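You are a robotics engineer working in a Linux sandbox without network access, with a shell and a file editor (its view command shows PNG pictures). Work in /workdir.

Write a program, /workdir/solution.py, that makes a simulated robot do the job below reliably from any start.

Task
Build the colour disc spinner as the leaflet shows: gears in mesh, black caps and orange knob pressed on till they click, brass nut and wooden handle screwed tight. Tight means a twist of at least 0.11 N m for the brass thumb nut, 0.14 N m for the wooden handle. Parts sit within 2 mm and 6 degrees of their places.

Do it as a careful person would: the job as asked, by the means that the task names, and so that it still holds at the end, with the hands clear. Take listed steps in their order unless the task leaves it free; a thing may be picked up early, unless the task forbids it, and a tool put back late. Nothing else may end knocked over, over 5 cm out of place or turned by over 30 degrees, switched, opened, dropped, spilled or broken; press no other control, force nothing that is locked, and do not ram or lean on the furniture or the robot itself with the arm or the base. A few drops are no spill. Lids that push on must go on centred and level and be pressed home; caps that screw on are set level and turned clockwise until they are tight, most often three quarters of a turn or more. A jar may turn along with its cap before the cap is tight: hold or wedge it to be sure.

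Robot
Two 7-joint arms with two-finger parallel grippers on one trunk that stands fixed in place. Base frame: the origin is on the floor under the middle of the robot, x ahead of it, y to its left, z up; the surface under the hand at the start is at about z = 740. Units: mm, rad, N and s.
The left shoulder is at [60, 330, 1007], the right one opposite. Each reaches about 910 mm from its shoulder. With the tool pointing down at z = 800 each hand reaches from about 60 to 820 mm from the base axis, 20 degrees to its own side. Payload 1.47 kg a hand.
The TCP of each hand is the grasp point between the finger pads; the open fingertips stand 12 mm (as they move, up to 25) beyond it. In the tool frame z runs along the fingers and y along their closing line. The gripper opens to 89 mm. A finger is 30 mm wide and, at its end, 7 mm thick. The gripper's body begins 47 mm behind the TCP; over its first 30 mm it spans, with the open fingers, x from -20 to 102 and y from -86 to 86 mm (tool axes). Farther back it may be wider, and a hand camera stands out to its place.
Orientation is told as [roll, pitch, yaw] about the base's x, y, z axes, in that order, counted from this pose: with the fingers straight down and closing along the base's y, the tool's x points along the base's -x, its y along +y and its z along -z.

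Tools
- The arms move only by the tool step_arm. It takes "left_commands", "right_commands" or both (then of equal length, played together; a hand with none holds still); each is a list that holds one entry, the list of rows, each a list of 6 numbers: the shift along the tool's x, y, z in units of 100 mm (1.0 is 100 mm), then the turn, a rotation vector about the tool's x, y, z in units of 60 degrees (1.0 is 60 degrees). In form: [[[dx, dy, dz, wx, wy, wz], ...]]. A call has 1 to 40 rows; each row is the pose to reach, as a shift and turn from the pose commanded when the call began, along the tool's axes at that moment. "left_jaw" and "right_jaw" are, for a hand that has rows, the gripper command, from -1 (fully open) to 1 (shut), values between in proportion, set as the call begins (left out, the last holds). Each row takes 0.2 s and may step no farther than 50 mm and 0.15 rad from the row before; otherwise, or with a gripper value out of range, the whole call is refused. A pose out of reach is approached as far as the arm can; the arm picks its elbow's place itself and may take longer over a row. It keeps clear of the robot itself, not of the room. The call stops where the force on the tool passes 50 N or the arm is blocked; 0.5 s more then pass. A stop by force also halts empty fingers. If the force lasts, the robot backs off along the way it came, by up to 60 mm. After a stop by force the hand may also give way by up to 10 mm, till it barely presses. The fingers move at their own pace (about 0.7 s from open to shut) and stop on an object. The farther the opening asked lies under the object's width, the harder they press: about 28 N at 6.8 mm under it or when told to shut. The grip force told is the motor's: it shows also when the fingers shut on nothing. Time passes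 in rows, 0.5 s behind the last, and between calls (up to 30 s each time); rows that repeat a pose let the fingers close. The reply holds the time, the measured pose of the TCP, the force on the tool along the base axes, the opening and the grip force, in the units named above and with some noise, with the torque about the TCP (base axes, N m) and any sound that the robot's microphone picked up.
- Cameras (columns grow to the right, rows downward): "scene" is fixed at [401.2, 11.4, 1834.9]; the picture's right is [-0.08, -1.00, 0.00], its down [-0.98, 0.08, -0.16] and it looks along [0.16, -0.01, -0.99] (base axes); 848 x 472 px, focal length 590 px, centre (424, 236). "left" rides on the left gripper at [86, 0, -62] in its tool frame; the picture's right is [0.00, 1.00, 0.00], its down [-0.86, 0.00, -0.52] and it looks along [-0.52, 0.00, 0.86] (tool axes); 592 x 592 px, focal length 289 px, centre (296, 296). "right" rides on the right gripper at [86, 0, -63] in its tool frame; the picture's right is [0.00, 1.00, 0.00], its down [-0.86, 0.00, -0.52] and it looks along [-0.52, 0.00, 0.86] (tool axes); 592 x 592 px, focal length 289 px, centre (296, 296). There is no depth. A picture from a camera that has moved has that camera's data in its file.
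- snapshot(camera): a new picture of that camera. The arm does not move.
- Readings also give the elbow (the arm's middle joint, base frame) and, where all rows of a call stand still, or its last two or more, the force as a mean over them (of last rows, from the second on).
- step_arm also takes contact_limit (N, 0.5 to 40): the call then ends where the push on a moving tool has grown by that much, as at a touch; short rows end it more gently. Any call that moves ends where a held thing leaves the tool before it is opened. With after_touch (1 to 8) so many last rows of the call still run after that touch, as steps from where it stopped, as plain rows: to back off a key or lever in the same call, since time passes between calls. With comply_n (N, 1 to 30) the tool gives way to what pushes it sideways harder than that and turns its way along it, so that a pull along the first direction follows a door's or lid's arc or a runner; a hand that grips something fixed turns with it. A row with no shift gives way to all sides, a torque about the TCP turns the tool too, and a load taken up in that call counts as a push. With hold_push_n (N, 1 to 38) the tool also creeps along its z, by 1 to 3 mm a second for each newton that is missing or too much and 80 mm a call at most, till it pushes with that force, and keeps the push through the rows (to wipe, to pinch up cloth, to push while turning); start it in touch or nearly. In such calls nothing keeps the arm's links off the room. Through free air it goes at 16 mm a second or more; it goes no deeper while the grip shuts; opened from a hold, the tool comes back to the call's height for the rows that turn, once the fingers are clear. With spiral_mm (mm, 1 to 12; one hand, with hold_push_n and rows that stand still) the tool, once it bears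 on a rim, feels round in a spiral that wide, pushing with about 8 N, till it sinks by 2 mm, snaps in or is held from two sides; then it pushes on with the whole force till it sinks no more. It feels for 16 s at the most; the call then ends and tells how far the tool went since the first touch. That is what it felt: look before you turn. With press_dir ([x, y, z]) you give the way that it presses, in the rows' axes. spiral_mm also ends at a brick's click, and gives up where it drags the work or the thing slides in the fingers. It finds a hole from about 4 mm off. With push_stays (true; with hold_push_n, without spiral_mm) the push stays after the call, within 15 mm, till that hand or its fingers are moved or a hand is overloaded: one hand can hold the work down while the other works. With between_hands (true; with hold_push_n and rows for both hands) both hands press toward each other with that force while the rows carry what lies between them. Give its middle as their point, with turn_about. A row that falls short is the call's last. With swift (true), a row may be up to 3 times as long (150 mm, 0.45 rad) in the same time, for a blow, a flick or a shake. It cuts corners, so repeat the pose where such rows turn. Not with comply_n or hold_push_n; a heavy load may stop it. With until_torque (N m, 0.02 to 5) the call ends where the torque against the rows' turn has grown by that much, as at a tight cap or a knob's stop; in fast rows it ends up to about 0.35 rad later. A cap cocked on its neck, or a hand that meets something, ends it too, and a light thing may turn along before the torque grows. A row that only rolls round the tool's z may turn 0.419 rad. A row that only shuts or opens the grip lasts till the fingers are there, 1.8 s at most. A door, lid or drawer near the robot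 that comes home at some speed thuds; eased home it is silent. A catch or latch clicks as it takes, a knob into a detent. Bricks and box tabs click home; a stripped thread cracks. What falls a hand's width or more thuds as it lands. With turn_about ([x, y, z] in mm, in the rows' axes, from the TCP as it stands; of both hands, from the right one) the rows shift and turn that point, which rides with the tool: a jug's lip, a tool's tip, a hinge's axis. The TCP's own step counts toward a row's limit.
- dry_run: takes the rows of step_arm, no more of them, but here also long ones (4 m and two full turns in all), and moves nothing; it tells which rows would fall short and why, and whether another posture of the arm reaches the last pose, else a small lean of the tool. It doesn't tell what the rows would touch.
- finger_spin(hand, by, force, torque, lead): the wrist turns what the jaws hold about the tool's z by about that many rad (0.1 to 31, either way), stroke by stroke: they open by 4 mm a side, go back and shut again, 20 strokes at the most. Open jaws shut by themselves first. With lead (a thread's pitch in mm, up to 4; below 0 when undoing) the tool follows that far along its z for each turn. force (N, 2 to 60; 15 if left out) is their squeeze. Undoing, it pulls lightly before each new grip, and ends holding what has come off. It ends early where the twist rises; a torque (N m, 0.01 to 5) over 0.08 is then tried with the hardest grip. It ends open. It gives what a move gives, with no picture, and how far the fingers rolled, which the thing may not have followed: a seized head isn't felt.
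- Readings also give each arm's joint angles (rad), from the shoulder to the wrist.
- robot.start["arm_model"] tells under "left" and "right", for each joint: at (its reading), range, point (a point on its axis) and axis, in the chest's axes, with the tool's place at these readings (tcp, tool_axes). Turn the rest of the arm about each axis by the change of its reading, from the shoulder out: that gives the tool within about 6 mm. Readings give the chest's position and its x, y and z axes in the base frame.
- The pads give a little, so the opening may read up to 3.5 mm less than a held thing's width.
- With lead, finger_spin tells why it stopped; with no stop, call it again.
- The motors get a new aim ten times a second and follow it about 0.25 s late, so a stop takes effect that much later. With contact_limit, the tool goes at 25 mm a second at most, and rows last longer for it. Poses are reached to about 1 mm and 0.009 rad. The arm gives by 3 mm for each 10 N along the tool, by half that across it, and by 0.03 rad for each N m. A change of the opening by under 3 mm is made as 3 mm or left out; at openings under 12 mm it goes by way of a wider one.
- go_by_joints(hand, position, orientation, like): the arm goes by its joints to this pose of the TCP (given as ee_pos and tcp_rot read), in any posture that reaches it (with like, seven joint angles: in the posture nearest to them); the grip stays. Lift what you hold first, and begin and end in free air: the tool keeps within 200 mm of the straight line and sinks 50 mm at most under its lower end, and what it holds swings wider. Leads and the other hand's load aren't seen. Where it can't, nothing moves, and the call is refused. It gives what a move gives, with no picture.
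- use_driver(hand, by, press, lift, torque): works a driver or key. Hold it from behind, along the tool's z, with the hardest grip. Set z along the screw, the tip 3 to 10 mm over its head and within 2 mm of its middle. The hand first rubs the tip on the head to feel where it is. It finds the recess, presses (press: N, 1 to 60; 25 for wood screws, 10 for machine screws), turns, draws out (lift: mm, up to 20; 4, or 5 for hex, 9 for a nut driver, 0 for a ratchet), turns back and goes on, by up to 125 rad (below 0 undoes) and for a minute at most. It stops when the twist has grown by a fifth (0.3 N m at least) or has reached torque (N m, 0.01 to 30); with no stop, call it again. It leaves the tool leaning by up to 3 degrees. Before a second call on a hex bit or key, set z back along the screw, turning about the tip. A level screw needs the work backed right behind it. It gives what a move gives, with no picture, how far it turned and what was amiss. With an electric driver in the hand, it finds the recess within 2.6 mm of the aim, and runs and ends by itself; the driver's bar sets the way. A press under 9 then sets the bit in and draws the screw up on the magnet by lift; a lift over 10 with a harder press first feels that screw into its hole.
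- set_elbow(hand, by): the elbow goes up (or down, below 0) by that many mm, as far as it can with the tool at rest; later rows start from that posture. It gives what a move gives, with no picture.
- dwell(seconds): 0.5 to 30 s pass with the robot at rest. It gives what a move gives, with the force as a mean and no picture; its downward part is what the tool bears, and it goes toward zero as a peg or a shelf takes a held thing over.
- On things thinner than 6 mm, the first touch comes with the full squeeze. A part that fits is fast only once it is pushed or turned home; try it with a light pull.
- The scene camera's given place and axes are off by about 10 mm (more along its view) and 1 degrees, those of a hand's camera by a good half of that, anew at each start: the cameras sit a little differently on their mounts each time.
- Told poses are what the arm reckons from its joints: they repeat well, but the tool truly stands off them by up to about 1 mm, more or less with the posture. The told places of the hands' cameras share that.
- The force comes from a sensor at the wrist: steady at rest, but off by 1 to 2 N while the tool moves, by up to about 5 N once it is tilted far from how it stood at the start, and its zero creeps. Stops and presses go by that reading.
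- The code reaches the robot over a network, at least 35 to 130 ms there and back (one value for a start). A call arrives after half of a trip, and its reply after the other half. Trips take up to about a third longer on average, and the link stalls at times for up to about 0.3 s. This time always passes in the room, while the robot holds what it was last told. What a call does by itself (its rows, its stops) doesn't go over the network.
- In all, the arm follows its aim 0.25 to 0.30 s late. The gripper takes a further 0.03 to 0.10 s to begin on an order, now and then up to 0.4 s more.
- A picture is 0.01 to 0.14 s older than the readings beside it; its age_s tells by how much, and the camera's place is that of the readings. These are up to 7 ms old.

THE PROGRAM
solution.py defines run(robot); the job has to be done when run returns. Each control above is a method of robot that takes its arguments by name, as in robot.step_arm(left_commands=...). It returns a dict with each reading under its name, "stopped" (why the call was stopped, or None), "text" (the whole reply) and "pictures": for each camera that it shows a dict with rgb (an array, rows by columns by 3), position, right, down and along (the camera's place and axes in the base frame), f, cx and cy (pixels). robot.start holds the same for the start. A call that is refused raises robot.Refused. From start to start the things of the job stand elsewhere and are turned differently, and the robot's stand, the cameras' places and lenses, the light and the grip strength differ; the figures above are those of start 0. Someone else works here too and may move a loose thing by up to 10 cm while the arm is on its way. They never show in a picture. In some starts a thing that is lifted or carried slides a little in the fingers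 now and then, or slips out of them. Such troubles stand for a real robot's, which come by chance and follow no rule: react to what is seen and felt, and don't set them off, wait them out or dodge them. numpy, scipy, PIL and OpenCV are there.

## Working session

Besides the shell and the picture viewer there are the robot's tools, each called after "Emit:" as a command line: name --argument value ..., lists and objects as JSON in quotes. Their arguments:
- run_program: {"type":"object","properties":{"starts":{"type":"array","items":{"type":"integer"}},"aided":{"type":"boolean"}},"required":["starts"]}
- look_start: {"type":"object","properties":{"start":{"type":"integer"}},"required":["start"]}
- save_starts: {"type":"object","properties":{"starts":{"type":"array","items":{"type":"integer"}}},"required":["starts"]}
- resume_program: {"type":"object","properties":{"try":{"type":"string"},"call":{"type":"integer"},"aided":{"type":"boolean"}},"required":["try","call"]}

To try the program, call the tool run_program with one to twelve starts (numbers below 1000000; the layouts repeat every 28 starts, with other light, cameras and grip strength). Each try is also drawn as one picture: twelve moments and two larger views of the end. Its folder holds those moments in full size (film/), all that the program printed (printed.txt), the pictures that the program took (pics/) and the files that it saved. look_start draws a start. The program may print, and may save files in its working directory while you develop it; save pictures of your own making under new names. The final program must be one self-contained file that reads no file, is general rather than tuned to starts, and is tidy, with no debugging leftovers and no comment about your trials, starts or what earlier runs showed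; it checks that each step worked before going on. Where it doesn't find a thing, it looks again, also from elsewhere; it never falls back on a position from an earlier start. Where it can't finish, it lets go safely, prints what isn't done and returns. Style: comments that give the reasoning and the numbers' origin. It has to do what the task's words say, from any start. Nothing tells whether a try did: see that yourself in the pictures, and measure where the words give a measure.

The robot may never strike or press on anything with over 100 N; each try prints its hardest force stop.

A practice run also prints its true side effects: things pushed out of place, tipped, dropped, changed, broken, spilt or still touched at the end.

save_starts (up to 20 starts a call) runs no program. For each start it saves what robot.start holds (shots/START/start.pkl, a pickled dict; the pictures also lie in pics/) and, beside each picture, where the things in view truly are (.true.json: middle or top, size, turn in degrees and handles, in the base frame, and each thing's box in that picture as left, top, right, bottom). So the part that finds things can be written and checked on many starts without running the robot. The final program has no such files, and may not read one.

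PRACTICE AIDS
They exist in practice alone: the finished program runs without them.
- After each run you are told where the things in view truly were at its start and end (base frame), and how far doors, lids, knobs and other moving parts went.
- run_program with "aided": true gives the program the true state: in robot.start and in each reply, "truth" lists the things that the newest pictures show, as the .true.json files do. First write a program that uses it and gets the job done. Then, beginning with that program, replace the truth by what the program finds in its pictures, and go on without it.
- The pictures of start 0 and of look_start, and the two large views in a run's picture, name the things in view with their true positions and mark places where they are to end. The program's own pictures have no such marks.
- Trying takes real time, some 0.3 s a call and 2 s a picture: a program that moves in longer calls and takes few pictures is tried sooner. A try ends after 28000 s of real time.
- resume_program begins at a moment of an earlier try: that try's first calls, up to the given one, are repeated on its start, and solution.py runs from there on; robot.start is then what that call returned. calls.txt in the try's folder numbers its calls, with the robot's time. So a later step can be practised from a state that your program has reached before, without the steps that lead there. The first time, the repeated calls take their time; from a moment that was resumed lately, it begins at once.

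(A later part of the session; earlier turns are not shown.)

View /workdir/start0/pics/000_scene.png

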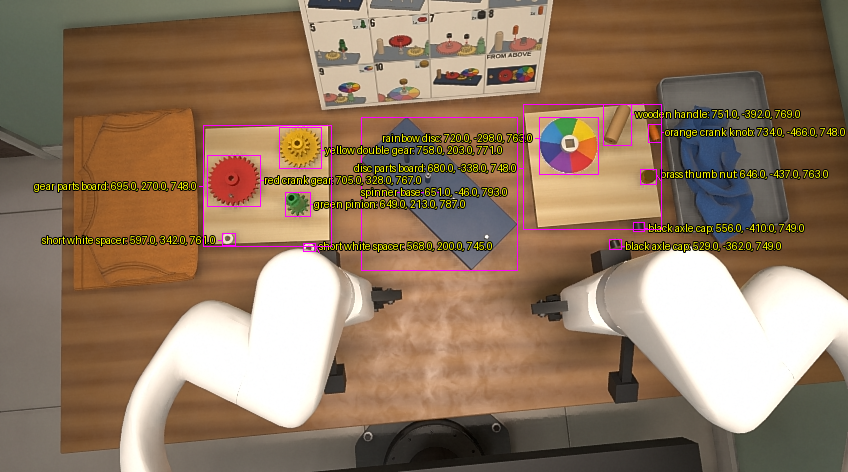

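```bash
cd /workdir; ls runs/017_start1 | grep -v '^v' ; ls runs/017_start1/film; grep -v '^\[.*\]       ' runs/017_start1/log.txt | cut -c1-220 | head -150
```

```text
calls.txt
film
film.png
log.txt
pics
printed.txt
solution.py
00_0s.png
01_25s.png
02_48s.png
03_107s.png
04_137s.png
05_174s.png
06_286s.png
07_367s.png
08_458s.png
09_609s.png
10_754s.png
11_956s.png
[   0.0 #0] attempt =========== base
[   0.0 #0] survey 
[  52.3 #42]   -> survey 
        base [568.96  54.22 751.  ] tilt 0 az -143 yaw -151.7 s=0.79
        board [ 619.37 -249.09  748.  ] tilt 0 az 99 yaw 90.9 s=0.68
        board [629.55 337.99 748.  ] tilt 0 az -95 yaw 89.9 s=0.68
        tray [ 635.27 -486.32  752.5 ] tilt 0 az 94 yaw -179.9 s=0.80
        leaflet [786.66  49.8  740.  ] tilt 70 az 180 yaw -90.2 s=0.64
        shirt [646.79 610.54 745.  ] tilt 0 az -94 yaw 0.1 s=0.41
        red crank gear [717.18 409.33 765.54] tilt 0 az -44 yaw 6.1 s=0.86
        rainbow disc [ 688.24 -172.25  762.9 ] tilt 0 az 146 yaw -1.9 s=0.64
        yellow double gear [711.29 250.42 770.68] tilt 0 az -69 yaw 19.8 s=0.83
        green pinion [557.6  248.12 787.  ] tilt 0 az -67 yaw -0.3 s=0.74
        wooden handle [ 558.19 -262.09  768.28] tilt 90 az 116 yaw 26.1 s=0.48
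        orange knob [ 597.03 -342.28  763.68] tilt 90 az -121 yaw -31.3 s=0.77
        brass nut [ 685.87 -334.62  763.32] tilt 0 az 166 yaw -0.0 s=0.60
        black cap [ 710.75 -290.07  762.82] tilt 0 az 93 yaw 0.0 s=0.60
        black cap [ 619.19 -307.64  762.98] tilt 0 az -94 yaw -0.0 s=0.58
        tall grey spacer [537.63 328.16 765.8 ] tilt 0 az -63 yaw 0.0 s=0.66
        short white spacer [588.36 449.65 760.86] tilt 0 az -121 yaw -0.0 s=0.60
        short white spacer [584.37 409.2  760.5 ] tilt 0 az -157 yaw 0.0 s=0.52
        mount left [ 3.38 -2.17  0.35] [0.12 0.02 0.06]
        mount right [  8.3   -2.63 -10.95] [ 0.65 -0.24  0.15] cpu 38.4
[  52.3 #42] carry_base 
[  52.3 #42] take_base 
[ 107.4 #54]   -> carry_base base [370.34   0.59 750.44] tilt 0 az 64 yaw 89.6 s=0.79| true d=[  1.34   0.59 -42.56] tilt 0 yaw 90.0 foot 740.0 cpu 0.4
[ 107.4 #54] attempt =========== wooden handle on the stud
[ 107.4 #54] inspect wooden handle [ 558.19 -262.09  768.28] tilt 90 az 116 yaw 26.1 s=0.48
[ 128.9 #61]   -> inspect wooden handle [ 558.66 -261.46  769.1 ] tilt 90 az 116 yaw 26.4 s=0.56| true d=[-0.34  0.54  0.1 ] tilt 90 yaw -154.0 foot 756.0 cpu 0.6
[ 128.9 #61] take right [ 547.   -237.86  787.01] off-vertical 20 grip [-53.75   0.    38.73] slant [ 0.94  0.   -0.34] lean -70 cost 11.0 gap 40
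[ 145.0 #68] stage 
[ 156.4 #72] inspect wooden handle [ 370.52 -260.55  778.02] tilt 0 az -163 yaw -79.9 s=0.56
[ 165.1 #76]   -> inspect wooden handle [ 369.6  -260.38  777.76] tilt 0 az -57 yaw 0.0 s=0.43| true d=[-0.4   0.62  0.76] tilt 0 yaw -172.0 foot 740.0 cpu 0.5
[ 165.1 #76] take right [ 369.64 -260.44  809.63] off-vertical 0 grip [ 0.    0.   69.37] slant [ 0.  0. -1.] lean None cost -0.9 gap 40
[ 176.1 #82] aim_at yaw 216 grip [-0.09  0.   69.64] [0. 0.] 180.0 pin [ 369.58 -121.41  774.44]
[ 181.6 #84]   -> aim_at grip [ 0.04 -0.04 69.75] [-0.03  0.  ] 180.0 pin [ 367.77 -122.09  774.6 ] base yaw 89.54| true d=[0.02 0.65 0.05] tilt 0 yaw -75.0 foot 789.0 cpu 0.2
[ 183.7 #86] slide_on to 762.0
[ 185.7 #87]   -> slide_on underside [ 367.72 -122.23  766.15] above 4.2 cpu 0.0
[ 269.6 #90] confirm 
[ 269.6 #91]   -> refit_mounted wooden handle d=[ 0.09 -0.08 -0.56] yaw -144.0->-144.0 s=0.38 | true d=[-0.83 -0.37 -0.88] tilt 0 yaw -65.0 foot 762.0 cpu 0.0
[ 269.6 #91] attempt =========== tall grey spacer on the first axle
[ 269.6 #91] inspect tall grey spacer [537.63 328.16 765.8 ] tilt 0 az -63 yaw 0.0 s=0.66
[ 280.9 #96]   -> inspect tall grey spacer [538.18 328.2  765.97] tilt 0 az 174 yaw -0.0 s=0.54| true d=[ 0.18  0.2  -0.03] tilt 0 yaw -180.0 foot 756.0 cpu 0.4
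[ 280.9 #96] take left [538.15 328.21 783.79] off-vertical 0 grip [ 0.    0.   27.82] slant [ 0.  0. -1.] lean None cost 1.0 gap 34
[ 292.0 #102] aim_at yaw 132 grip [ 0.2   0.   27.63] [0. 0.] 180.0 pin [368.24 -36.37 812.12]
[ 295.5 #104]   -> aim_at grip [ 0.34  0.03 27.8 ] [ 0.02 -0.  ] 180.0 pin [369.28 -35.75 812.18] base yaw 89.50| true d=[-0.03  0.68 -0.2 ] tilt 0 yaw 132.0 foot 825.0 cpu 0.2
[ 297.7 #106] slide_on to 762.0
[ 306.3 #109]   -> slide_on underside [369.3 -35.9 762. ] above -0.0 cpu 0.0
[ 308.8 #111] confirm 
[ 308.8 #112]   -> refit_mounted tall grey spacer d=[-0.01 -0.05 -0.35] yaw 132.2->132.2 s=0.47 | true d=[ 0.06  0.67 -0.17] tilt 0 yaw 132.0 foot 762.0 cpu 0.0
[ 308.8 #112] attempt =========== short white spacer on the middle axle
[ 308.8 #112] inspect short white spacer [584.37 409.2  760.5 ] tilt 0 az -157 yaw 0.0 s=0.52
[ 318.3 #116]   -> inspect short white spacer [585.23 409.43 761.03] tilt 0 az -102 yaw 0.0 s=0.47| true d=[0.23 0.43 0.03] tilt 0 yaw 36.0 foot 756.0 cpu 0.4
[ 318.3 #116] take left [585.23 409.4  782.85] off-vertical 0 grip [ 0.    0.   26.82] slant [ 0.  0. -1.] lean None cost 3.5 gap 34
[ 333.2 #123] aim_at yaw 108 grip [-0.02  0.   26.77] [0. 0.] 180.0 pin [369.55  27.67 812.33]
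[ 338.6 #125]   -> aim_at grip [-0.22  0.   26.56] [-0.  0.] 180.0 pin [369.71  27.36 811.98] base yaw 89.60| true d=[0.36 0.54 0.04] tilt 0 yaw 70.0 foot 827.0 cpu 0.4
[ 341.1 #127] slide_on to 762.0
[ 346.4 #128]   -> slide_on underside [369.41  27.73 762.24] above 0.2 cpu 0.0
[ 348.9 #130] confirm 
[ 348.9 #131]   -> refit_mounted short white spacer d=[ 0.02 -0.01  1.2 ] yaw 107.8->107.8 s=0.71 | true d=[ 0.64  0.29 -0.42] tilt 0 yaw 70.0 foot 762.0 cpu 0.0
[ 348.9 #131] attempt =========== short white spacer on the long axle
[ 348.9 #131] inspect short white spacer [588.36 449.65 760.86] tilt 0 az -121 yaw -0.0 s=0.60
[ 359.9 #135]   -> inspect short white spacer [588.88 449.38 761.03] tilt 0 az -152 yaw -0.0 s=0.58| true d=[-0.12  0.38  0.03] tilt 0 yaw 9.0 foot 756.0 cpu 0.6
[ 359.9 #135] take left [588.78 449.33 782.84] off-vertical 0 grip [ 0.    0.   26.82] slant [ 0.  0. -1.] lean None cost 3.5 gap 34
[ 369.3 #141] aim_at yaw 144 grip [ 0.04  0.   26.77] [0. 0.] 180.0 pin [369.95  81.29 845.58]
[ 373.2 #143]   -> aim_at grip [ 0.07 -0.05 26.8 ] [ 0. -0.] 180.0 pin [369.72  81.81 845.99] base yaw 89.67| true d=[-0.47  0.22  0.2 ] tilt 1 yaw -57.0 foot 858.0 cpu 0.2
[ 375.4 #145] slide_on to 777.8
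[ 382.1 #146]   -> slide_on underside [369.85  81.85 775.5 ] above -2.3 cpu 0.0
[ 384.9 #148] confirm 
[ 384.9 #149]   -> refit_mounted short white spacer d=[0.05 0.04 0.94] yaw 143.7->143.7 s=0.74 | true d=[ 0.2  -0.07 -0.02] tilt 0 yaw -59.0 foot 762.0 cpu 0.0
[ 384.9 #149] attempt =========== yellow double gear on the middle axle
[ 384.9 #149] inspect yellow double gear [711.29 250.42 770.68] tilt 0 az -69 yaw 19.8 s=0.83
[ 394.6 #153]   -> inspect yellow double gear [712.09 250.56 770.94] tilt 0 az 145 yaw 34.9 s=0.76| true d=[ 0.09  0.56 -0.06] tilt 0 yaw 65.0 foot 756.0 cpu 1.3
[ 394.6 #153] take left [712.02 250.61 802.76] off-vertical 0 grip [ 0.    0.   46.82] slant [ 0.  0. -1.] lean None cost 2.8 gap 34
[ 407.0 #159] aim_at yaw 132 grip [-0.04 -0.   46.86] [-0. -0.] -64.9 pin [369.83  27.93 812.48]
[ 410.4 #161]   -> aim_at grip [ 0.08  0.11 46.99] [-0.01 -0.17] -64.9 pin [369.42  27.72 812.81] base yaw 89.56| true d=[0.09 0.51 0.41] tilt 0 yaw 47.0 foot 857.0 cpu 0.2
[ 413.6 #163] slide_on to 772.0
[ 420.9 #166]   -> slide_on underside [369.51  27.69 771.71] above -0.3 cpu 0.0
[ 423.3 #168] confirm 
[ 423.3 #169]   -> refit_mounted yellow double gear d=[-0.11  0.21  0.87] yaw 16.9->17.2 s=0.82 | true d=[ 0.74 -0.65 -0.46] tilt 0 yaw 47.0 foot 772.0 cpu 0.1
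[ 423.3 #169] attempt =========== green pinion on the long axle
[ 423.3 #169] inspect green pinion [557.6  248.12 787.  ] tilt 0 az -67 yaw -0.3 s=0.74
[ 432.8 #173]   !! inspect it isn't at [558. 248. 787.] any more
[ 437.5 #174] survey 
[ 468.0 #201]   -> survey 
        base [368.94  -0.47 750.73] tilt 0 az -27 yaw 89.5 s=0.79
        wooden handle [ 367.96 -122.46  799.23] tilt 0 az -8 yaw -143.7 s=0.43
        tall grey spacer [368.66 -35.47 771.73] tilt 0 az -44 yaw 132.2 s=0.54
        short white spacer [369.17  27.53 766.73] tilt 0 az -1 yaw 107.7 s=0.47
        short white spacer [369.61  81.53 766.73] tilt 0 az -21 yaw 143.6 s=0.58
        yellow double gear [369.17  27.53 786.73] tilt 0 az -31 yaw 17.2 s=0.76
        board [629.64 338.09 748.  ] tilt 0 az 79 yaw 90.0 s=0.74
        board [ 619.27 -249.67  748.  ] tilt 0 az 170 yaw 90.9 s=0.69
        tray [ 633.97 -485.91  752.5 ] tilt 0 az 9 yaw 0.0 s=0.76
        leaflet [784.39  48.94 740.  ] tilt 70 az -180 yaw -90.0 s=0.70
        shirt [646.05 609.68 745.  ] tilt 0 az -132 yaw -0.0 s=0.38
        red crank gear [717.04 409.36 765.56] tilt 0 az -81 yaw 6.2 s=0.87
        rainbow disc [ 688.24 -172.53  762.66] tilt 0 az 108 yaw 87.4 s=0.65
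        green pinion [642.17 261.66 786.95] tilt 0 az -92 yaw 1.6 s=0.73
        orange knob [ 597.21 -342.92  763.58] tilt 90 az -121 yaw -31.2 s=0.77
        brass nut [ 685.62 -334.97  762.84] tilt 0 az 103 yaw 0.0 s=0.67
        black cap [ 710.75 -290.63  762.35] tilt 0 az -108 yaw 0.0 s=0.58
        black cap [ 619.24 -308.01  762.65] tilt 0 az -79 yaw 0.0 s=0.54
        mount left [ 3.38 -2.17  0.35] [0.12 0.02 0.06]
        mount right [  8.3   -2.63 -10.95] [ 0.65 -0.24  0.15] cpu 15.8
[ 468.0 #201] inspect green pinion [642.17 261.66 786.95] tilt 0 az -92 yaw 1.6 s=0.73
[ 493.3 #206]   -> inspect green pinion [643.01 261.92 787.53] tilt 0 az 22 yaw 61.6 s=0.71| true d=[0.01 0.92 0.53] tilt 0 yaw 151.0 foot 756.0 cpu 1.0
[ 493.3 #206] take left [643.05 261.94 804.2 ] off-vertical 0 grip [ 0.    0.   47.67] slant [ 0.  0. -1.] lean None cost -0.2 gap 40
[ 506.1 #212] aim_at yaw 120 grip [ 0.13  0.   47.66] [ 0. -0.] -46.6 pin [369.61  81.53 845.73]
[ 510.1 #214]   -> refit_mounted yellow double gear d=[-0.08  0.05 -0.02] yaw 17.2->17.2 s=0.86 | true d=[0.02 0.09 0.15] tilt 0 yaw 47.0 foot 772.0 cpu 0.1
[ 510.1 #214]   -> aim_at grip [ 0.24  0.63 47.79] [-0.01 -0.89] -48.5 pin [369.45  82.09 846.15] base yaw 89.53| true d=[-0.73  0.22  0.6 ] tilt 1 yaw 84.0 foot 858.0 cpu 0.3
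[ 512.4 #216] slide_on to 772.0
[ 519.7 #217]   -> slide_on underside [369.65  81.84 772.6 ] above 0.6 cpu 0.0
[ 522.4 #219] confirm 
[ 522.4 #220]   -> refit_mounted green pinion d=[0.07 0.03 0.86] yaw -5.8->-7.3 s=0.56 | true d=[-0.47  0.43 -0.31] tilt 0 yaw 83.0 foot 772.0 cpu 0.1
[ 522.4 #220] attempt =========== red crank gear on the first axle
[ 522.4 #220] inspect red crank gear [717.04 409.36 765.56] tilt 0 az -81 yaw 6.2 s=0.87
[ 531.4 #224]   -> inspect red crank gear [717.97 409.58 766.09] tilt 0 az -158 yaw 6.2 s=0.83| true d=[-0.03  0.58 -0.91] tilt 0 yaw 30.0 foot 756.0 cpu 1.3
[ 531.4 #224] take left [717.88 409.54 790.83] off-vertical 0 grip [ 0.    0.   34.74] slant [ 0.  0. -1.] lean None cost 2.2 gap 38
[ 542.5 #230] aim_at yaw 192 grip [ 0.01 -0.   34.81] [-0.  0.] 8.8 pin [368.71 -34.56 812.19]
[ 550.1 #232]   -> refit_mounted yellow double gear d=[-0.08 -0.   -0.03] yaw 17.2->17.2 s=0.86 | true d=[ 0.36 -1.1   0.08] tilt 0 yaw 47.0 foot 772.0 cpu 0.1
[ 550.1 #232]   -> aim_at grip [ 0.1   0.05 34.93] [ 0.06 -0.09] 8.9 pin [368.97 -36.14 812.6 ] base yaw 89.55| true d=[ 0.49 -0.4  -1.52] tilt 0 yaw 23.0 foot 825.0 cpu 1.0
[ 552.8 #234] slide_on to 782.0
[ 556.7 #235]   -> slide_on underside [369.27 -36.29 781.87] above -0.1 cpu 0.0
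[ 559.0 #237] confirm 
[ 559.0 #238]   -> refit_mounted red crank gear d=[-0.05 -0.48 -0.08] yaw -1.9->-122.0 s=0.75 | true d=[-0.18  0.19 -1.22] tilt 0 yaw 22.0 foot 782.0 cpu 0.1
[ 559.0 #238] attempt =========== black cap on the first axle
[ 559.0 #238] inspect black cap [ 619.24 -308.01  762.65] tilt 0 az -79 yaw 0.0 s=0.54
[ 572.8 #243]   -> inspect black cap [ 619.92 -307.35  763.41] tilt 0 az -46 yaw -0.0 s=0.54| true d=[-0.08 -0.35  0.41] tilt 0 yaw -79.0 foot 756.0 cpu 0.5
[ 572.8 #243] take right [ 619.94 -307.37  783.48] off-vertical 0 grip [ 0.    0.   27.08] slant [ 0.  0. -1.] lean None cost 2.6 gap 28
[ 579.1 #247]   !! take the fingers met something 5 mm short of the grasp
[ 581.1 #248] inspect black cap [ 619.92 -307.35  763.41] tilt 0 az -46 yaw -0.0 s=0.54
[ 587.9 #252]   -> inspect black cap [ 620.15 -307.26  763.35] tilt 0 az -58 yaw -0.0 s=0.55| true d=[ 0.15 -0.26  0.35] tilt 0 yaw -79.0 foot 756.0 cpu 0.4
[ 587.9 #252] take right [ 620.17 -307.29  783.42] off-vertical 0 grip [ 0.    0.   27.08] slant [ 0.  0. -1.] lean None cost 2.6 gap 32
[ 602.3 #259] aim_at yaw 228 grip [-0.26  0.   26.76] [0. 0.] 180.0 pin [368.82 -35.81 812.28]
[ 610.3 #262]   -> aim_at grip [-0.04  0.02 26.98] [0.01 0.  ] 180.0 pin [368.67 -35.77 812.65] base yaw 89.62| true d=[-0.49 -0.41 -0.38] tilt 0 yaw 74.0 foot 826.0 cpu 0.3
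[ 612.6 #264] slide_on to 803.0
[ 614.6 #265]   -> slide_on underside [368.58 -36.14 803.92] above 0.9 cpu 0.0
[ 619.4 #268] confirm 
[ 619.4 #269]   -> refit_mounted black cap d=[-0.01  0.04  0.  ] yaw -131.9->-131.9 s=0.64 | true d=[-0.24  0.03  0.09] tilt 0 yaw 74.0 foot 803.0 cpu 0.0
[ 619.4 #269] attempt =========== black cap on the middle axle
[ 619.4 #269] inspect black cap [ 710.75 -290.63  762.35] tilt 0 az -108 yaw 0.0 s=0.58
[ 628.3 #273]   -> inspect black cap [ 711.76 -289.88  763.35] tilt 0 az -60 yaw 0.0 s=0.52| true d=[-0.24  0.12  0.35] tilt 0 yaw -45.0 foot 756.0 cpu 0.4
[ 628.3 #273] take right [ 711.78 -289.91  783.43] off-vertical 0 grip [ 0.    0.   27.08] slant [ 0.  0. -1.] lean None cost 2.6 gap 32
[ 636.8 #279] aim_at yaw 228 grip [ 0.01  0.   27.45] [0. 0.] 180.0 pin [369.12  27.02 812.59]
[ 642.4 #281]   -> aim_at grip [ 0.12  0.02 27.56] [ 0.01 -0.  ] -180.0 pin [369.16  27.22 812.67] base yaw 89.59| true d=[-0.62 -0.52 -0.16] tilt 0 yaw 62.0 foot 827.0 cpu 0.3
[ 644.6 #283] slide_on to 803.0
[ 646.7 #284]   -> slide_on underside [369.2   27.47 804.14] above 1.1 cpu 0.0
[ 651.4 #287] confirm 
[ 651.4 #288]   -> refit_mounted black cap d=[ 0.05  0.01 -0.15] yaw -131.7->-131.7 s=0.55 | true d=[-0.26  0.48  0.33] tilt 0 yaw 63.0 foot 803.0 cpu 0.0
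```

```bash
cd /workdir; cat > dev/lg <<'E'
#!/bin/bash
# dev/lg run [from-regex]: the log without the calls
grep -v '^\[.*\]       ' /workdir/runs/$1/log.txt | grep -v '^        ' | cut -c1-${W:-200}
E
chmod +x dev/lg; dev/lg 017_start1 | sed -n '/black cap on the middle/,$p' | tail -n +10; cat runs/017_start1/printed.txt; echo; dev/lg 017_start0 | head -20;  grep -n '#4[0-9]\]' runs/017_start0/log.txt | cut -c1-250
```

```text
[ 651.4 #288]   -> refit_mounted black cap d=[ 0.05  0.01 -0.15] yaw -131.7->-131.7 s=0.55 | true d=[-0.26  0.48  0.33] tilt 0 yaw 63.0 foot 803.0 cpu 0.0
[ 651.4 #288] attempt =========== orange knob on the crank pin
[ 651.4 #288] inspect orange knob [ 597.21 -342.92  763.58] tilt 90 az -121 yaw -31.2 s=0.77
[ 663.2 #293]   -> inspect orange knob [ 598.65 -341.68  764.25] tilt 90 az -121 yaw -31.4 s=0.73| true d=[0.65 0.32 0.25] tilt 90 yaw -31.0 foot 756.0 cpu 0.5
[ 663.2 #293] take right [ 596.05 -345.93  785.74] off-vertical 10 grip [-15.95   0.    24.64] slant [ 0.98  0.   -0.17] lean -70 cost 12.8 gap 30
[ 672.9 #299] stage 
[ 690.0 #304] inspect orange knob [ 370.11 -260.4   756.43] tilt 10 az 99 yaw -80.0 s=0.73
[ 698.7 #308]   -> inspect orange knob [ 370.29 -263.41  755.32] tilt 0 az 153 yaw -0.0 s=0.73| true d=[ 0.29 -0.41  0.32] tilt 0 yaw -171.0 foot 740.0 cpu 0.5
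[ 698.7 #308] take right [ 370.27 -263.39  768.85] off-vertical 0 grip [ 0.    0.   28.52] slant [ 0.  0. -1.] lean None cost 0.5 gap 30
[ 709.5 #314] aim_at yaw 240 grip [-0.02  0.   28.08] [0. 0.] 180.0 pin [350.44 -64.4  804.33]
[ 715.6 #316]   -> refit_mounted red crank gear d=[ 0.05 -0.22 -0.01] yaw -121.9->46.2 s=0.77 | true d=[-0.28 -0.24 -0.93] tilt 0 yaw 22.0 foot 782.0 cpu 0.1
[ 715.6 #316]   -> aim_at grip [ 0.03 -0.02 28.13] [-0.02  0.  ] -180.0 pin [392.26 -11.91 804.1 ] base yaw 89.62| true d=[-0.4  -0.25  0.67] tilt 0 yaw -81.0 foot 818.0 cpu 0.5
[ 718.6 #318] slide_on to 790.5
[ 721.2 #319]   -> slide_on underside [392.52 -12.22 789.97] above -0.5 cpu 0.0
[ 737.1 #329] confirm 
[ 737.1 #330]   -> refit_mounted orange knob d=[-0.01  0.02 -1.  ] yaw -120.0->-120.0 s=0.41 | true d=[-0.46 -0.61  0.74] tilt 0 yaw -81.0 foot 790.0 cpu 0.0
[ 737.1 #330] attempt =========== rainbow disc on the long axle
[ 737.1 #330] inspect rainbow disc [ 688.24 -172.53  762.66] tilt 0 az 108 yaw 87.4 s=0.65
[ 745.5 #334]   -> inspect rainbow disc [ 688.71 -172.19  763.41] tilt 0 az 73 yaw -2.1 s=0.66| true d=[-0.29 -0.19  0.41] tilt 0 yaw 88.0 foot 756.0 cpu 1.2
[ 745.5 #334] take right [ 688.72 -172.14  786.07] off-vertical 0 grip [ 0.    0.   29.66] slant [ 0.  0. -1.] lean None cost 2.9 gap 46
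[ 756.9 #340] aim_at yaw 216 grip [ 0.09  0.   28.69] [0. 0.] -102.9 pin [369.7   81.03 846.24]
[ 765.3 #343]   -> refit_mounted green pinion d=[ 0.14  0.01 -0.  ] yaw -7.2->-7.3 s=0.68 | true d=[-0.69 -1.17 -0.34] tilt 0 yaw 83.0 foot 772.0 cpu 0.1
[ 765.3 #343]   -> aim_at grip [ 0.42  0.03 29.06] [ 0.23 -0.21] -102.3 pin [369.31  80.83 845.66] base yaw 89.73| true d=[-0.3  -0.2   0.04] tilt 0 yaw -97.0 foot 860.0 cpu 0.4
[ 768.3 #345] slide_on to 819.5
[ 771.9 #346]   -> slide_on underside [370.02  80.72 819.75] above 0.2 cpu 0.0
[ 774.2 #348] confirm 
[ 774.2 #349]   -> refit_mounted rainbow disc d=[0.26 0.31 0.46] yaw 172.8->175.5 s=0.84 | true d=[-0.35 -0.7  -0.91] tilt 0 yaw -96.0 foot 820.0 cpu 0.2
[ 774.2 #349] attempt =========== brass nut on the long axle
[ 774.2 #349] inspect brass nut [ 685.62 -334.97  762.84] tilt 0 az 103 yaw 0.0 s=0.67
[ 783.8 #353]   -> inspect brass nut [ 686.44 -334.65  763.76] tilt 0 az -39 yaw -0.0 s=0.73| true d=[-0.56 -0.65  0.76] tilt 0 yaw 104.0 foot 756.0 cpu 0.5
[ 783.8 #353] take right [ 686.5  -334.7   783.43] off-vertical 0 grip [ 0.    0.   27.17] slant [ 0.  0. -1.] lean None cost 2.3 gap 40
[ 792.5 #359] aim_at yaw 228 grip [ 0.11  0.   27.94] [0. 0.] 180.0 pin [369.65  80.3  845.59]
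[ 797.5 #361]   -> aim_at grip [ 0.09 -0.01 27.91] [0.01 0.  ] 180.0 pin [369.6   80.8  846.15] base yaw 89.51| true d=[-0.47  0.24 -0.22] tilt 0 yaw -163.0 foot 859.0 cpu 0.3
[ 799.8 #363] slide_on to 835.0
[ 801.4 #364]   -> slide_on underside [369.41  81.23 841.58] above 6.6 cpu 0.0
[ 951.0 #368] confirm 
[ 951.0 #369]   -> refit_mounted brass nut d=[-0.12 -0.08  0.2 ] yaw -132.1->-132.1 s=0.57 | true d=[-0.57  1.12 -0.23] tilt 0 yaw -162.0 foot 835.0 cpu 0.0
[ 955.7 #370] end
green pinion on the long axle: it isn't at [558. 248. 787.] any more
black cap on the first axle: the fingers met something 5 mm short of the grasp
The spinner is built.

[   0.0 #0] attempt =========== base
[   0.0 #0] survey 
[  50.5 #42]   -> survey 
[  50.5 #42] carry_base 
[  50.5 #42] take_base 
[  73.3 #43]   !! take_base the left hand finds no free way to [648. -48. 845.]
[  73.3 #43]   !! carry_base the left hand finds no free way to [648. -48. 845.]
[  73.3 #43] carry_base 
[  73.3 #43] take_base 
[  73.3 #43]   !! take_base the left hand finds no free way to [648. -48. 845.]
[  73.3 #43]   !! carry_base the left hand finds no free way to [648. -48. 845.]
[  73.3 #43] carry_base 
[  73.3 #43] take_base 
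[  73.3 #43]   !! take_base the left hand finds no free way to [648. -48. 845.]
[  73.3 #43]   !! carry_base the left hand finds no free way to [648. -48. 845.]
[  73.3 #43] carry_base 
[  73.3 #43] take_base 
[  73.3 #43]   !! take_base the left hand finds no free way to [648. -48. 845.]
[  73.3 #43]   !! carry_base the left hand finds no free way to [648. -48. 845.]
[  73.3 #43] carry_base 
42:[  49.7 #40]       step r 2  [ 334.7 -279.1  970.7] [  -0.1   21.9 -179.9] gap 23.7 F [-1.  -0.3 -0.5] q [ 0.8 -1.2 -0.5  2.9 -0.7  1.1  0.8] E [-533. 1160.]  
43:[  50.5 #41]       step r 1  [ 335.2 -279.   970.9] [   0.1   21.9 -179.9] gap 23.7 F [-0.8 -0.2 -0.5] q [ 0.8 -1.2 -0.5  2.9 -0.7  1.1  0.8] E [-533. 1161.]  
44:[  50.5 #42]       view 16 survey
45:[  50.5 #42]   -> survey 
66:[  50.5 #42] carry_base 
67:[  50.5 #42] take_base 
68:[  73.3 #43]       step r 8  [ 329.8 -449.4 1000.5] [   0.1    0.1 -149.9] gap 23.7 F [0.  0.1 0. ] q [ 0.9 -1.2 -0.8  2.4 -0.8  1.7 -0.1] E [-554. 1153.]  
69:[  73.3 #43]   !! take_base the left hand finds no free way to [648. -48. 845.]
70:[  73.3 #43]   !! carry_base the left hand finds no free way to [648. -48. 845.]
71:[  73.3 #43] carry_base 
72:[  73.3 #43] take_base 
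73:[  73.3 #43]   !! take_base the left hand finds no free way to [648. -48. 845.]
74:[  73.3 #43]   !! carry_base the left hand finds no free way to [648. -48. 845.]
75:[  73.3 #43] carry_base 
76:[  73.3 #43] take_base 
77:[  73.3 #43]   !! take_base the left hand finds no free way to [648. -48. 845.]
78:[  73.3 #43]   !! carry_base the left hand finds no free way to [648. -48. 845.]
79:[  73.3 #43] carry_base 
80:[  73.3 #43] take_base 
81:[  73.3 #43]   !! take_base the left hand finds no free way to [648. -48. 845.]
82:[  73.3 #43]   !! carry_base the left hand finds no free way to [648. -48. 845.]
83:[  73.3 #43] carry_base 
84:[  73.3 #43] take_base 
85:[  73.3 #43]   !! take_base the left hand finds no free way to [648. -48. 845.]
86:[  73.3 #43]   !! carry_base the left hand finds no free way to [648. -48. 845.]
87:[  73.3 #43] carry_base 
88:[  73.3 #43] take_base 
89:[  73.3 #43]   !! take_base the left hand finds no free way to [648. -48. 845.]
90:[  73.3 #43]   !! carry_base the left hand finds no free way to [648. -48. 845.]
91:[  73.3 #43] carry_base 
92:[  73.3 #43] take_base 
93:[  73.3 #43]   !! take_base the left hand finds no free way to [648. -48. 845.]
94:[  73.3 #43]   !! carry_base the left hand finds no free way to [648. -48. 845.]
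95:[  73.3 #43] carry_base 
96:[  73.3 #43] take_base 
97:[  73.3 #43]   !! take_base the left hand finds no free way to [648. -48. 845.]
98:[  73.3 #43]   !! carry_base the left hand finds no free way to [648. -48. 845.]
99:[  73.3 #43] carry_base 
100:[  73.3 #43] take_base 
101:[  73.3 #43]   !! take_base the left hand finds no free way to [648. -48. 845.]
102:[  73.3 #43]   !! carry_base the left hand finds no free way to [648. -48. 845.]
103:[  73.3 #43]   !! attempt base could not be done
104:[  73.3 #43] end
```

View /workdir/runs/017_start1/film.png

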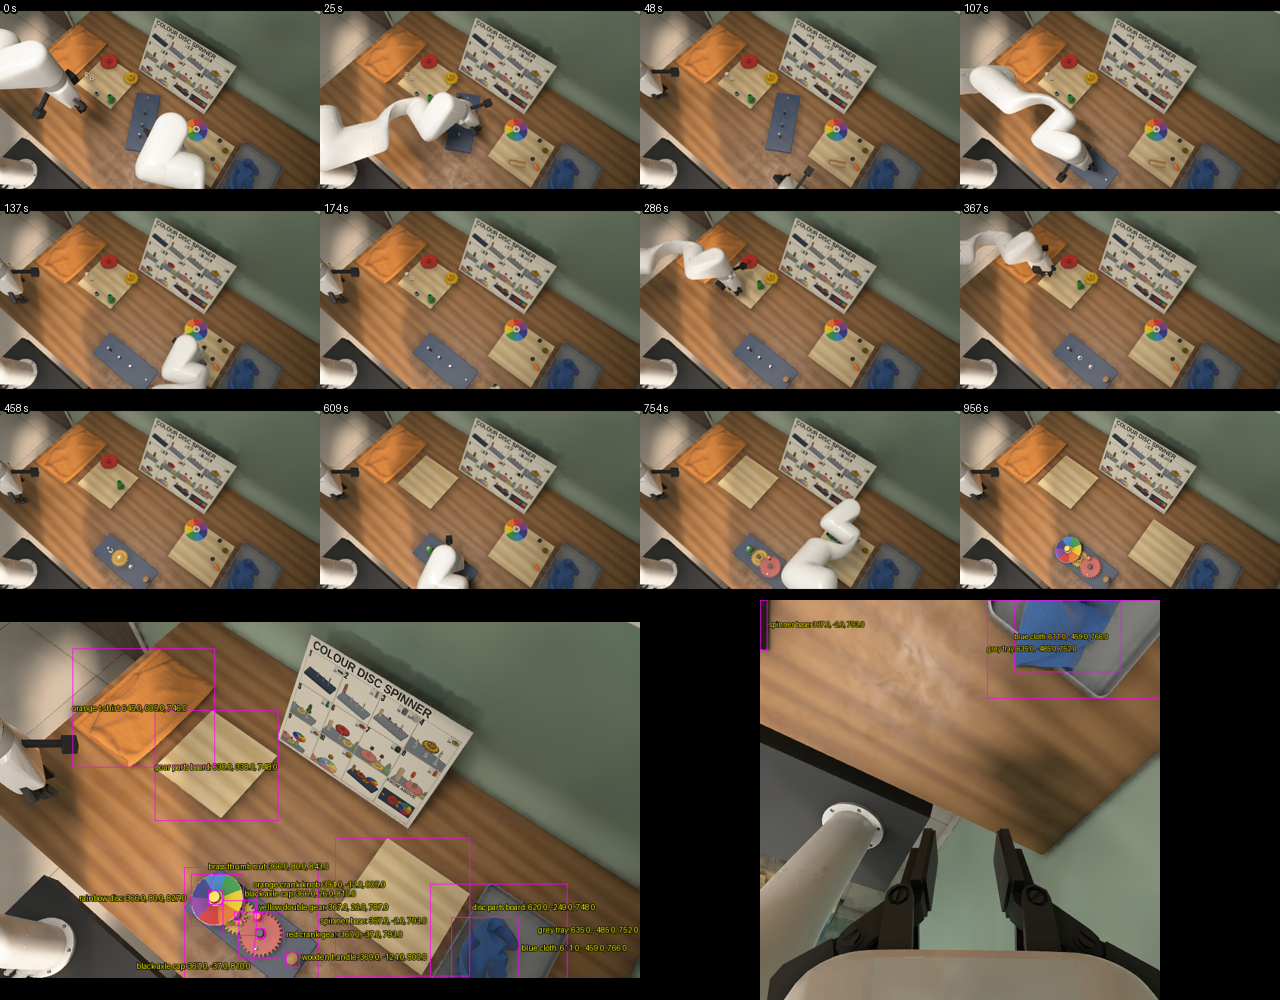

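```bash
cd /workdir; grep -E '#(31[5-9]|32[0-9]|24[4-7])\]' runs/017_start1/log.txt | cut -c1-330; echo; grep -E '#(26[4-8])\]' runs/017_start1/log.txt | cut -c1-330; echo; grep -E '#(36[4-8]|8[7-9]|90)\]' runs/017_start1/log.txt | cut -c1-600
```

```text
[ 575.5 #244]       step r 5  [ 620.  -307.1  827.8] [ -0.1   0.1 150.2] gap 28.4 F [ 0.  -0.3  0.3] q [ 0.9  0.8 -1.   1.8  0.8  1.   0.1] E [-184. 1199.]  
[ 575.5 #245]       view 74 take
[ 575.5 #245]       hoverfit [0.35 0.24 0.01] s=0.74 weakest 0.76
[ 576.5 #246]       step r 1  [ 620.  -307.3  818.3] [ -0.1   0.1 150.2] gap 28.4 F [-0.5  0.1  0.4] q [ 0.9  0.8 -1.   1.8  0.8  1.   0.1] E [-183. 1195.]  
[ 579.1 #247]       step r 9 {'contact_limit': 5} [ 620.2 -306.6  788.8] [  0.    0.1 150.1] gap 28.4 F [-0.4  0.   1.2] q [ 0.9  0.8 -1.   1.8  0.8  1.   0. ] E [-178. 1182.] TOUCH 
[ 579.1 #247]   !! take the fingers met something 5 mm short of the grasp
[ 715.6 #315]       step r 26  [346.6 -71.3 846.8] [   0.     0.1 -120. ] gap 15.6 F [-0.3  0.4  0.4] q [ 0.7 -0.1  0.   2.5  0.   0.7 -0.3] E [-311. 1303.]  
[ 715.6 #316]       view 91 aim_at
[ 715.6 #316]       gripfit [ 0.03 -0.02 28.13] [-0.02  0.  ] s=0.52
[ 715.6 #316]       gripfit [ 0.86 -0.04 27.17] [1.38 0.09] s=0.63
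[ 715.6 #316]       gripfit [ 1.64 -0.09 26.  ] [3.1  0.14] s=0.68
[ 715.6 #316]       gripfit [-0.35 -0.04 29.29] [-3.73  0.12] s=0.50
[ 715.6 #316]       gripfit [-3.16 -0.02 27.87] [7.76 0.05] s=0.42
[ 715.6 #316]       basefit [368.96  -1.24 740.07] 89.62 s=0.69
[ 715.6 #316]   -> refit_mounted red crank gear d=[ 0.05 -0.22 -0.01] yaw -121.9->46.2 s=0.77 | true d=[-0.28 -0.24 -0.93] tilt 0 yaw 22.0 foot 782.0 cpu 0.1
[ 715.6 #316]   -> aim_at grip [ 0.03 -0.02 28.13] [-0.02  0.  ] -180.0 pin [392.26 -11.91 804.1 ] base yaw 89.62| true d=[-0.4  -0.25  0.67] tilt 0 yaw -81.0 foot 818.0 cpu 0.5
[ 717.5 #317]       step r 4  [392.2 -11.  846.7] [   0.     0.1 -120. ] gap 15.6 F [-0.6  0.4  0.2] q [ 0.7  0.1  0.1  2.2 -0.   0.8 -0.3] E [-267. 1290.]  
[ 718.6 #318]       step r 2  [392.5 -12.1 834.8] [   0.     0.1 -120. ] gap 15.6 F [-0.5  0.1  0.4] q [ 0.7  0.2  0.1  2.3 -0.   0.7 -0.3] E [-263. 1288.]  
[ 718.6 #318] slide_on to 790.5
[ 721.2 #319]       step r 8 {'contact_limit': 3} [392.5 -12.3 818.1] [   0.     0.1 -120. ] gap 15.6 F [-0.4  0.4  1. ] q [ 0.7  0.2  0.1  2.3 -0.   0.7 -0.3] E [-257. 1284.] TOUCH 
[ 721.2 #319]   -> slide_on underside [392.52 -12.22 789.97] above -0.5 cpu 0.0
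[ 723.3 #320]       step r 7 {'hold_push_n': 10} [392.8 -11.8 817.6] [   0.     0.1 -120. ] gap 15.6 F [-2.  -1.1  9.8] q [ 0.7  0.2  0.1  2.3 -0.   0.7 -0.3] E [-256. 1284.]  
[ 725.3 #321]       step r 7 {'hold_push_n': 15} [393.2 -11.4 817.3] [   0.     0.1 -120. ] gap 15.6 F [-3.5 -3.  14.5] q [ 0.7  0.2  0.1  2.3 -0.   0.7 -0.3] E [-256. 1283.]  
[ 727.2 #322]       step r 1  [393.  -11.5 817.8] [   0.     0.1 -120. ] gap 25.6 F [-0.7  0.4  0.6] q [ 0.7  0.2  0.1  2.3 -0.   0.7 -0.3] E [-256. 1284.]  
[ 728.5 #323]       step r 3  [392.2 -12.  848.6] [   0.     0.1 -120. ] gap 25.6 F [-0.5  0.5  0.1] q [ 0.7  0.1  0.1  2.2 -0.   0.8 -0.3] E [-269. 1290.]  
[ 729.3 #324]       step r 1  [392.6 -12.3 845.2] [   0.     0.1 -120. ] gap 0.0 F [-0.2  0.3  0.5] q [ 0.7  0.1  0.1  2.2 -0.   0.7 -0.3] E [-267. 1290.]  
[ 730.2 #325]       step r 1  [392.7 -12.4 845.3] [   0.     0.1 -120. ] gap 0.0 F [-0.3  0.3  0.6] q [ 0.7  0.1  0.1  2.2 -0.   0.7 -0.3] E [-267. 1290.]  
[ 731.6 #326]       step r 8 {'contact_limit': 3} [394.  -11.6 843.9] [   0.     0.1 -120. ] gap 0.0 F [-0.4  0.3  1.3] q [ 0.7  0.1  0.1  2.2 -0.   0.7 -0.3] E [-266. 1289.] TOUCH 
[ 733.8 #327]       step r 8 {'hold_push_n': 20} [395.6  -9.7 842.9] [   0.2    0.6 -120. ] gap 0.0 F [-2.  -2.5 20.7] q [ 0.7  0.2  0.1  2.2 -0.   0.7 -0.3] E [-265. 1289.]  
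[ 736.1 #328]       step r 8 {'hold_push_n': 32} [395.9  -9.4 842.6] [   0.2    0.6 -120. ] gap 0.0 F [-6.1 -6.3 31.2] q [ 0.7  0.2  0.1  2.2 -0.   0.7 -0.3] E [-265. 1288.]  
[ 737.1 #329]       step r 2  [393.3 -11.6 852.1] [  -0.1    0.  -120. ] gap 0.0 F [-0.5  0.   0.6] q [ 0.7  0.1  0.1  2.2 -0.   0.8 -0.3] E [-269. 1290.]  
[ 737.1 #329] confirm 

[ 612.6 #264]       step r 2  [368.8 -35.7 842.4] [   0.     0.  -131.7] gap 17.6 F [-0.6 -0.2  0.3] q [ 2.1  0.3 -1.4  2.4  0.4  0.8 -0.3] E [-232. 1288.]  
[ 612.6 #264] slide_on to 803.0
[ 614.6 #265]       step r 6 {'contact_limit': 3} [368.6 -36.1 830.9] [   0.     0.  -131.8] gap 17.6 F [-0.6 -0.4  1.6] q [ 2.   0.3 -1.3  2.4  0.4  0.7 -0.4] E [-223. 1285.] TOUCH 
[ 614.6 #265]   -> slide_on underside [368.58 -36.14 803.92] above 0.9 cpu 0.0
[ 616.6 #266]       step r 7 {'hold_push_n': 10} [368.5 -36.2 829.7] [  -0.1   -0.2 -131.9] gap 17.6 F [-6.1 -4.1 11.3] q [ 2.   0.3 -1.3  2.4  0.4  0.7 -0.4] E [-221. 1284.]  ['heard: snap']
[ 618.1 #267]       step r 1  [368.5 -36.3 829.6] [  -0.1   -0.2 -131.9] gap 28.1 F [-0.4 -0.1  0.5] q [ 2.   0.3 -1.3  2.4  0.4  0.7 -0.4] E [-222. 1284.]  
[ 619.4 #268]       step r 3  [369.  -36.  863.8] [  -0.1   -0.2 -131.9] gap 28.1 F [-0.5 -0.2  0.5] q [ 2.3  0.2 -1.5  2.3  0.3  0.8 -0.3] E [-254. 1295.]  
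[ 619.4 #268] confirm 

[ 185.7 #87]       step r 8 {'contact_limit': 3} [ 367.8 -122.4  835.9] [  -0.1    0.  -144. ] gap 26.0 F [-0.5 -0.3  0.7] q [ 0.6 -0.1 -0.   2.6 -0.   0.7 -0. ] E [-318. 1304.] TOUCH 
[ 185.7 #87]   -> slide_on underside [ 367.72 -122.23  766.15] above 4.2 cpu 0.0
[ 247.9 #88]       fing r  {'by': 28, 'force': 15, 'torque': 0.2, 'lead': 1.25} [ 368.1 -123.   831.4] [ 0.3  0.  56. ] gap 38.4 F [-0.7 -0.2  0.5] q [ 0.2 -0.1  0.4  2.6  0.1  0.7  2.7] E [-307. 1303.]  ['fingers rolled: 18.5', 'strokes: 7']
[ 268.2 #89]       fing r  {'by': 28, 'force': 15, 'torque': 0.2, 'lead': 1.25} [ 367.9 -123.1  831.4] [  -0.1   -0.1 -139. ] gap 38.4 F [-0.6 -0.1  0.4] q [ 0.4 -0.1  0.2  2.6  0.   0.7 -0.2] E [-310. 1303.] the twist at the wrist rose to the torque asked for ['fingers rolled: 0.175', 'strokes: 2']
[ 269.6 #90]       step r 4  [ 368.  -122.8  886.9] [  -0.1    0.  -139. ] gap 38.4 F [-0.4  0.1  0.4] q [ 0.4 -0.2  0.2  2.5  0.1  0.8 -0.2] E [-325. 1304.]  
[ 269.6 #90] confirm 
[ 801.4 #364]       step r 7 {'contact_limit': 3} [369.4  81.2 869.5] [   0.    -0.1 -132.1] gap 25.6 F [-0.6  0.6  0.8] q [ 1.3  0.3 -0.4  2.   0.1  0.9 -0. ] E [-213. 1275.] TOUCH 
[ 801.4 #364]   -> slide_on underside [369.41  81.23 841.58] above 6.6 cpu 0.0
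[ 865.3 #365]       fing r  {'by': 28, 'force': 15, 'torque': 0.16, 'lead': 1.0} [367.4  80.7 865.9] [ 0.2  0.  37.7] gap 38.8 F [-0.5  0.4  0.4] q [ 1.9  0.5 -1.   2.   0.5  1.   3.1] E [-166. 1255.]  ['fingers rolled: 19.024', 'strokes: 7']
[ 926.2 #366]       fing r  {'by': 28, 'force': 15, 'torque': 0.16, 'lead': 1.0} [366.2  80.1 863.5] [ 0.8  0.5 37.8] gap 38.8 F [-0.4  0.2  0.5] q [ 1.8  0.5 -1.   2.   0.5  0.9  3.1] E [-169. 1257.]  ['fingers rolled: 15.708', 'strokes: 6']
[ 949.7 #367]       fing r  {'by': 28, 'force': 15, 'torque': 0.16, 'lead': 1.0} [365.9  80.4 863.9] [  0.4  -0.4 115.1] gap 39.2 F [-0.1  0.1  0.5] q [ 1.4  0.3 -0.5  2.   0.2  0.9  1.9] E [-205. 1273.] the twist at the wrist rose to the torque asked for ['fingers rolled: 2.321', 'strokes: 3']
[ 951.0 #368]       step r 3  [365.9  80.5 899.6] [  0.4  -0.4 115.1] gap 39.2 F [-0.1  0.1  0.7] q [ 1.4  0.2 -0.5  2.   0.2  1.   1.9] E [-220. 1280.]  
[ 951.0 #368] confirm 
```

```bash
cd /workdir; for s in 3 9 12 14; do echo == $s; cat runs/017_start$s/printed.txt | cut -c1-200; done; dev/lg 017_start3 | sed -n '/wooden handle on the stud/,/tall grey spacer on/p'
```

```text
== 3
wooden handle on the stud: it catches 19 mm over its place
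wooden handle on the stud: it has slid off the wrist's axis
The spinner is built.
== 9
wooden handle on the stud: it isn't at [ 594. -262.  769.] any more
wooden handle on the stud: it isn't at [ 371. -260.  778.] any more
wooden handle on the stud: it isn't at [ 371. -261.  778.] any more
wooden handle on the stud: it isn't at [ 371. -261.  777.] any more
wooden handle on the stud: it isn't at [ 371. -261.  778.] any more
wooden handle on the stud: it isn't at [ 371. -261.  778.] any more
wooden handle on the stud: it isn't at [ 371. -261.  778.] any more
Stopped: wooden handle on the stud could not be done. Not done: wooden handle on the stud, tall grey spacer on the first axle, short white spacer on the middle axle, short white spacer on the long axl
== 12
wooden handle on the stud: it isn't at [ 370. -260.  777.] any more
wooden handle on the stud: it slipped out of the fingers
short white spacer on the long axle: the left hand was stopped on its way: stopped in row 8 (left hand): the held thing left the tool; the commanded pose is now the measured one
short white spacer on the long axle: the right hand finds no free way to [ 369. -257.  799.]
red crank gear on the first axle: the fingers met something 4 mm short of the grasp
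orange knob on the crank pin: it catches 13 mm over its place
orange knob on the crank pin: it sits 3.2 mm too high
orange knob on the crank pin: it isn't to be seen on the crank pin
orange knob on the crank pin: the left hand finds no free way to [739. 667. 818.]
orange knob on the crank pin: the left hand finds no free way to [739. 667. 818.]
orange knob on the crank pin: the left hand finds no free way to [739. 667. 818.]
orange knob on the crank pin: the left hand finds no free way to [739. 667. 818.]
orange knob on the crank pin: the left hand finds no free way to [739. 667. 818.]
orange knob on the crank pin: the left hand finds no free way to [739. 667. 818.]
Stopped: orange knob on the crank pin could not be done. Not done: orange knob on the crank pin, rainbow disc on the long axle, brass nut on the long axle.
== 14
wooden handle on the stud: it isn't at [ 370. -259.  777.] any more
wooden handle on the stud: the right hand was stopped on its way: stopped in row 8 (right hand): the arm was blocked (forearm on something outside); the commanded pose is now the measured one
wooden handle on the stud: the right hand was stopped on its way: stopped in row 3 (right hand): the arm was blocked; the commanded pose is now the measured one
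wooden handle on the stud: the right hand was stopped on its way: stopped in row 2 (right hand): the arm was blocked (forearm on something outside); the commanded pose is now the measured one
wooden handle on the stud: the right hand was stopped on its way: stopped in row 2 (right hand): the arm was blocked (forearm on something outside); the commanded pose is now the measured one
wooden handle on the stud: the right hand was stopped on its way: stopped in row 2 (right hand): the arm was blocked (forearm on something outside); the commanded pose is now the measured one
wooden handle on the stud: the right hand was stopped on its way: stopped in row 2 (right hand): the arm was blocked (forearm on something outside); the commanded pose is now the measured one
wooden handle on the stud: the right hand was stopped on its way: stopped in row 2 (right hand): the arm was blocked; the commanded pose is now the measured one
wooden handle on the stud: the right hand was stopped on its way: stopped in row 2 (right hand): the arm was blocked; the commanded pose is now the measured one
Stopped: wooden handle on the stud could not be done. Not done: wooden handle on the stud, tall grey spacer on the first axle, short white spacer on the middle axle, short white spacer on the long axl
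The hands could not be put away: the right hand was stopped on its way: stopped in row 2 (right hand): the arm was blocked (forearm on something outside); the commanded pose is now the measured one
[ 114.5 #55] attempt =========== wooden handle on the stud
[ 114.5 #55] inspect wooden handle [542.32 -83.22 752.66] tilt 90 az 3 yaw 79.6 s=0.66
[ 133.2 #62]   -> inspect wooden handle [543.01 -83.39 753.11] tilt 90 az 3 yaw 79.5 s=0.61| true d=[ 0.01 -0.39  0.11] tilt 90 yaw -87.0 foot 740.0 cpu 0.6
[ 133.2 #62] take right [569.15 -82.01 771.23] off-vertical 20 grip [-53.75   0.    38.73] slant [ 0.94  0.   -0.34] lean -70 cost 11.0 gap 40
[ 148.5 #69] stage 
[ 161.0 #73] inspect wooden handle [ 371.11 -260.79  777.85] tilt 0 az -10 yaw -79.8 s=0.61
[ 170.5 #77]   -> inspect wooden handle [ 371.09 -260.79  777.83] tilt 0 az -143 yaw -0.0 s=0.44| true d=[0.09 0.21 0.83] tilt 0 yaw 10.0 foot 740.0 cpu 0.4
[ 170.5 #77] take right [ 371.04 -260.82  809.7 ] off-vertical 0 grip [ 0.    0.   69.37] slant [ 0.  0. -1.] lean None cost -0.9 gap 40
[ 183.2 #83] aim_at yaw 216 grip [-0.11  0.   69.17] [0. 0.] 180.0 pin [ 370.48 -121.7   773.96]
[ 185.8 #85]   -> aim_at grip [ 0.6  -0.87 78.08] [-0.13  0.76] 180.0 pin [ 368.16 -122.92  774.52] base yaw 89.66| true d=[1.6  0.8  5.32] tilt 2 yaw 10.0 foot 776.0 cpu 0.1
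[ 187.9 #87] slide_on to 762.0
[ 206.8 #96]   !! slide_on it catches 19 mm over its place
[ 208.7 #97] aim_at yaw 216 grip [ 0.6  -0.87 78.08] [-0.13  0.76] 180.0 pin [ 368.16 -122.92  774.52]
[ 209.9 #99]   !! aim_at it has slid off the wrist's axis
[ 211.7 #100] stage 
[ 221.4 #104] inspect wooden handle [ 370.72 -259.88  779.22] tilt 4 az 102 yaw -80.2 s=0.44
[ 228.4 #108]   -> inspect wooden handle [ 371.17 -262.59  777.66] tilt 0 az -69 yaw 0.0 s=0.44| true d=[0.17 0.41 0.66] tilt 0 yaw 74.0 foot 740.0 cpu 0.4
[ 228.4 #108] take right [ 371.2  -262.66  809.53] off-vertical 0 grip [ 0.    0.   69.37] slant [ 0.  0. -1.] lean None cost -0.9 gap 40
[ 239.5 #114] aim_at yaw 216 grip [-0.22  0.   69.54] [0. 0.] 180.0 pin [ 368.16 -122.92  774.52]
[ 245.5 #116]   -> aim_at grip [ 0.13 -0.06 69.88] [-0.06  0.  ] 180.0 pin [ 368.59 -123.26  774.59] base yaw 89.73| true d=[-0.63  0.33 -0.38] tilt 0 yaw -175.0 foot 788.0 cpu 0.2
[ 247.5 #118] slide_on to 762.0
[ 249.4 #119]   -> slide_on underside [ 368.46 -123.36  765.52] above 3.5 cpu 0.0
[ 321.6 #121] confirm 
[ 321.6 #122]   -> refit_mounted wooden handle d=[0.16 0.04 0.33] yaw -143.9->-143.9 s=0.58 | true d=[-0.39  0.29 -0.64] tilt 0 yaw -171.0 foot 762.0 cpu 0.0
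[ 321.6 #122] attempt =========== tall grey spacer on the first axle
```

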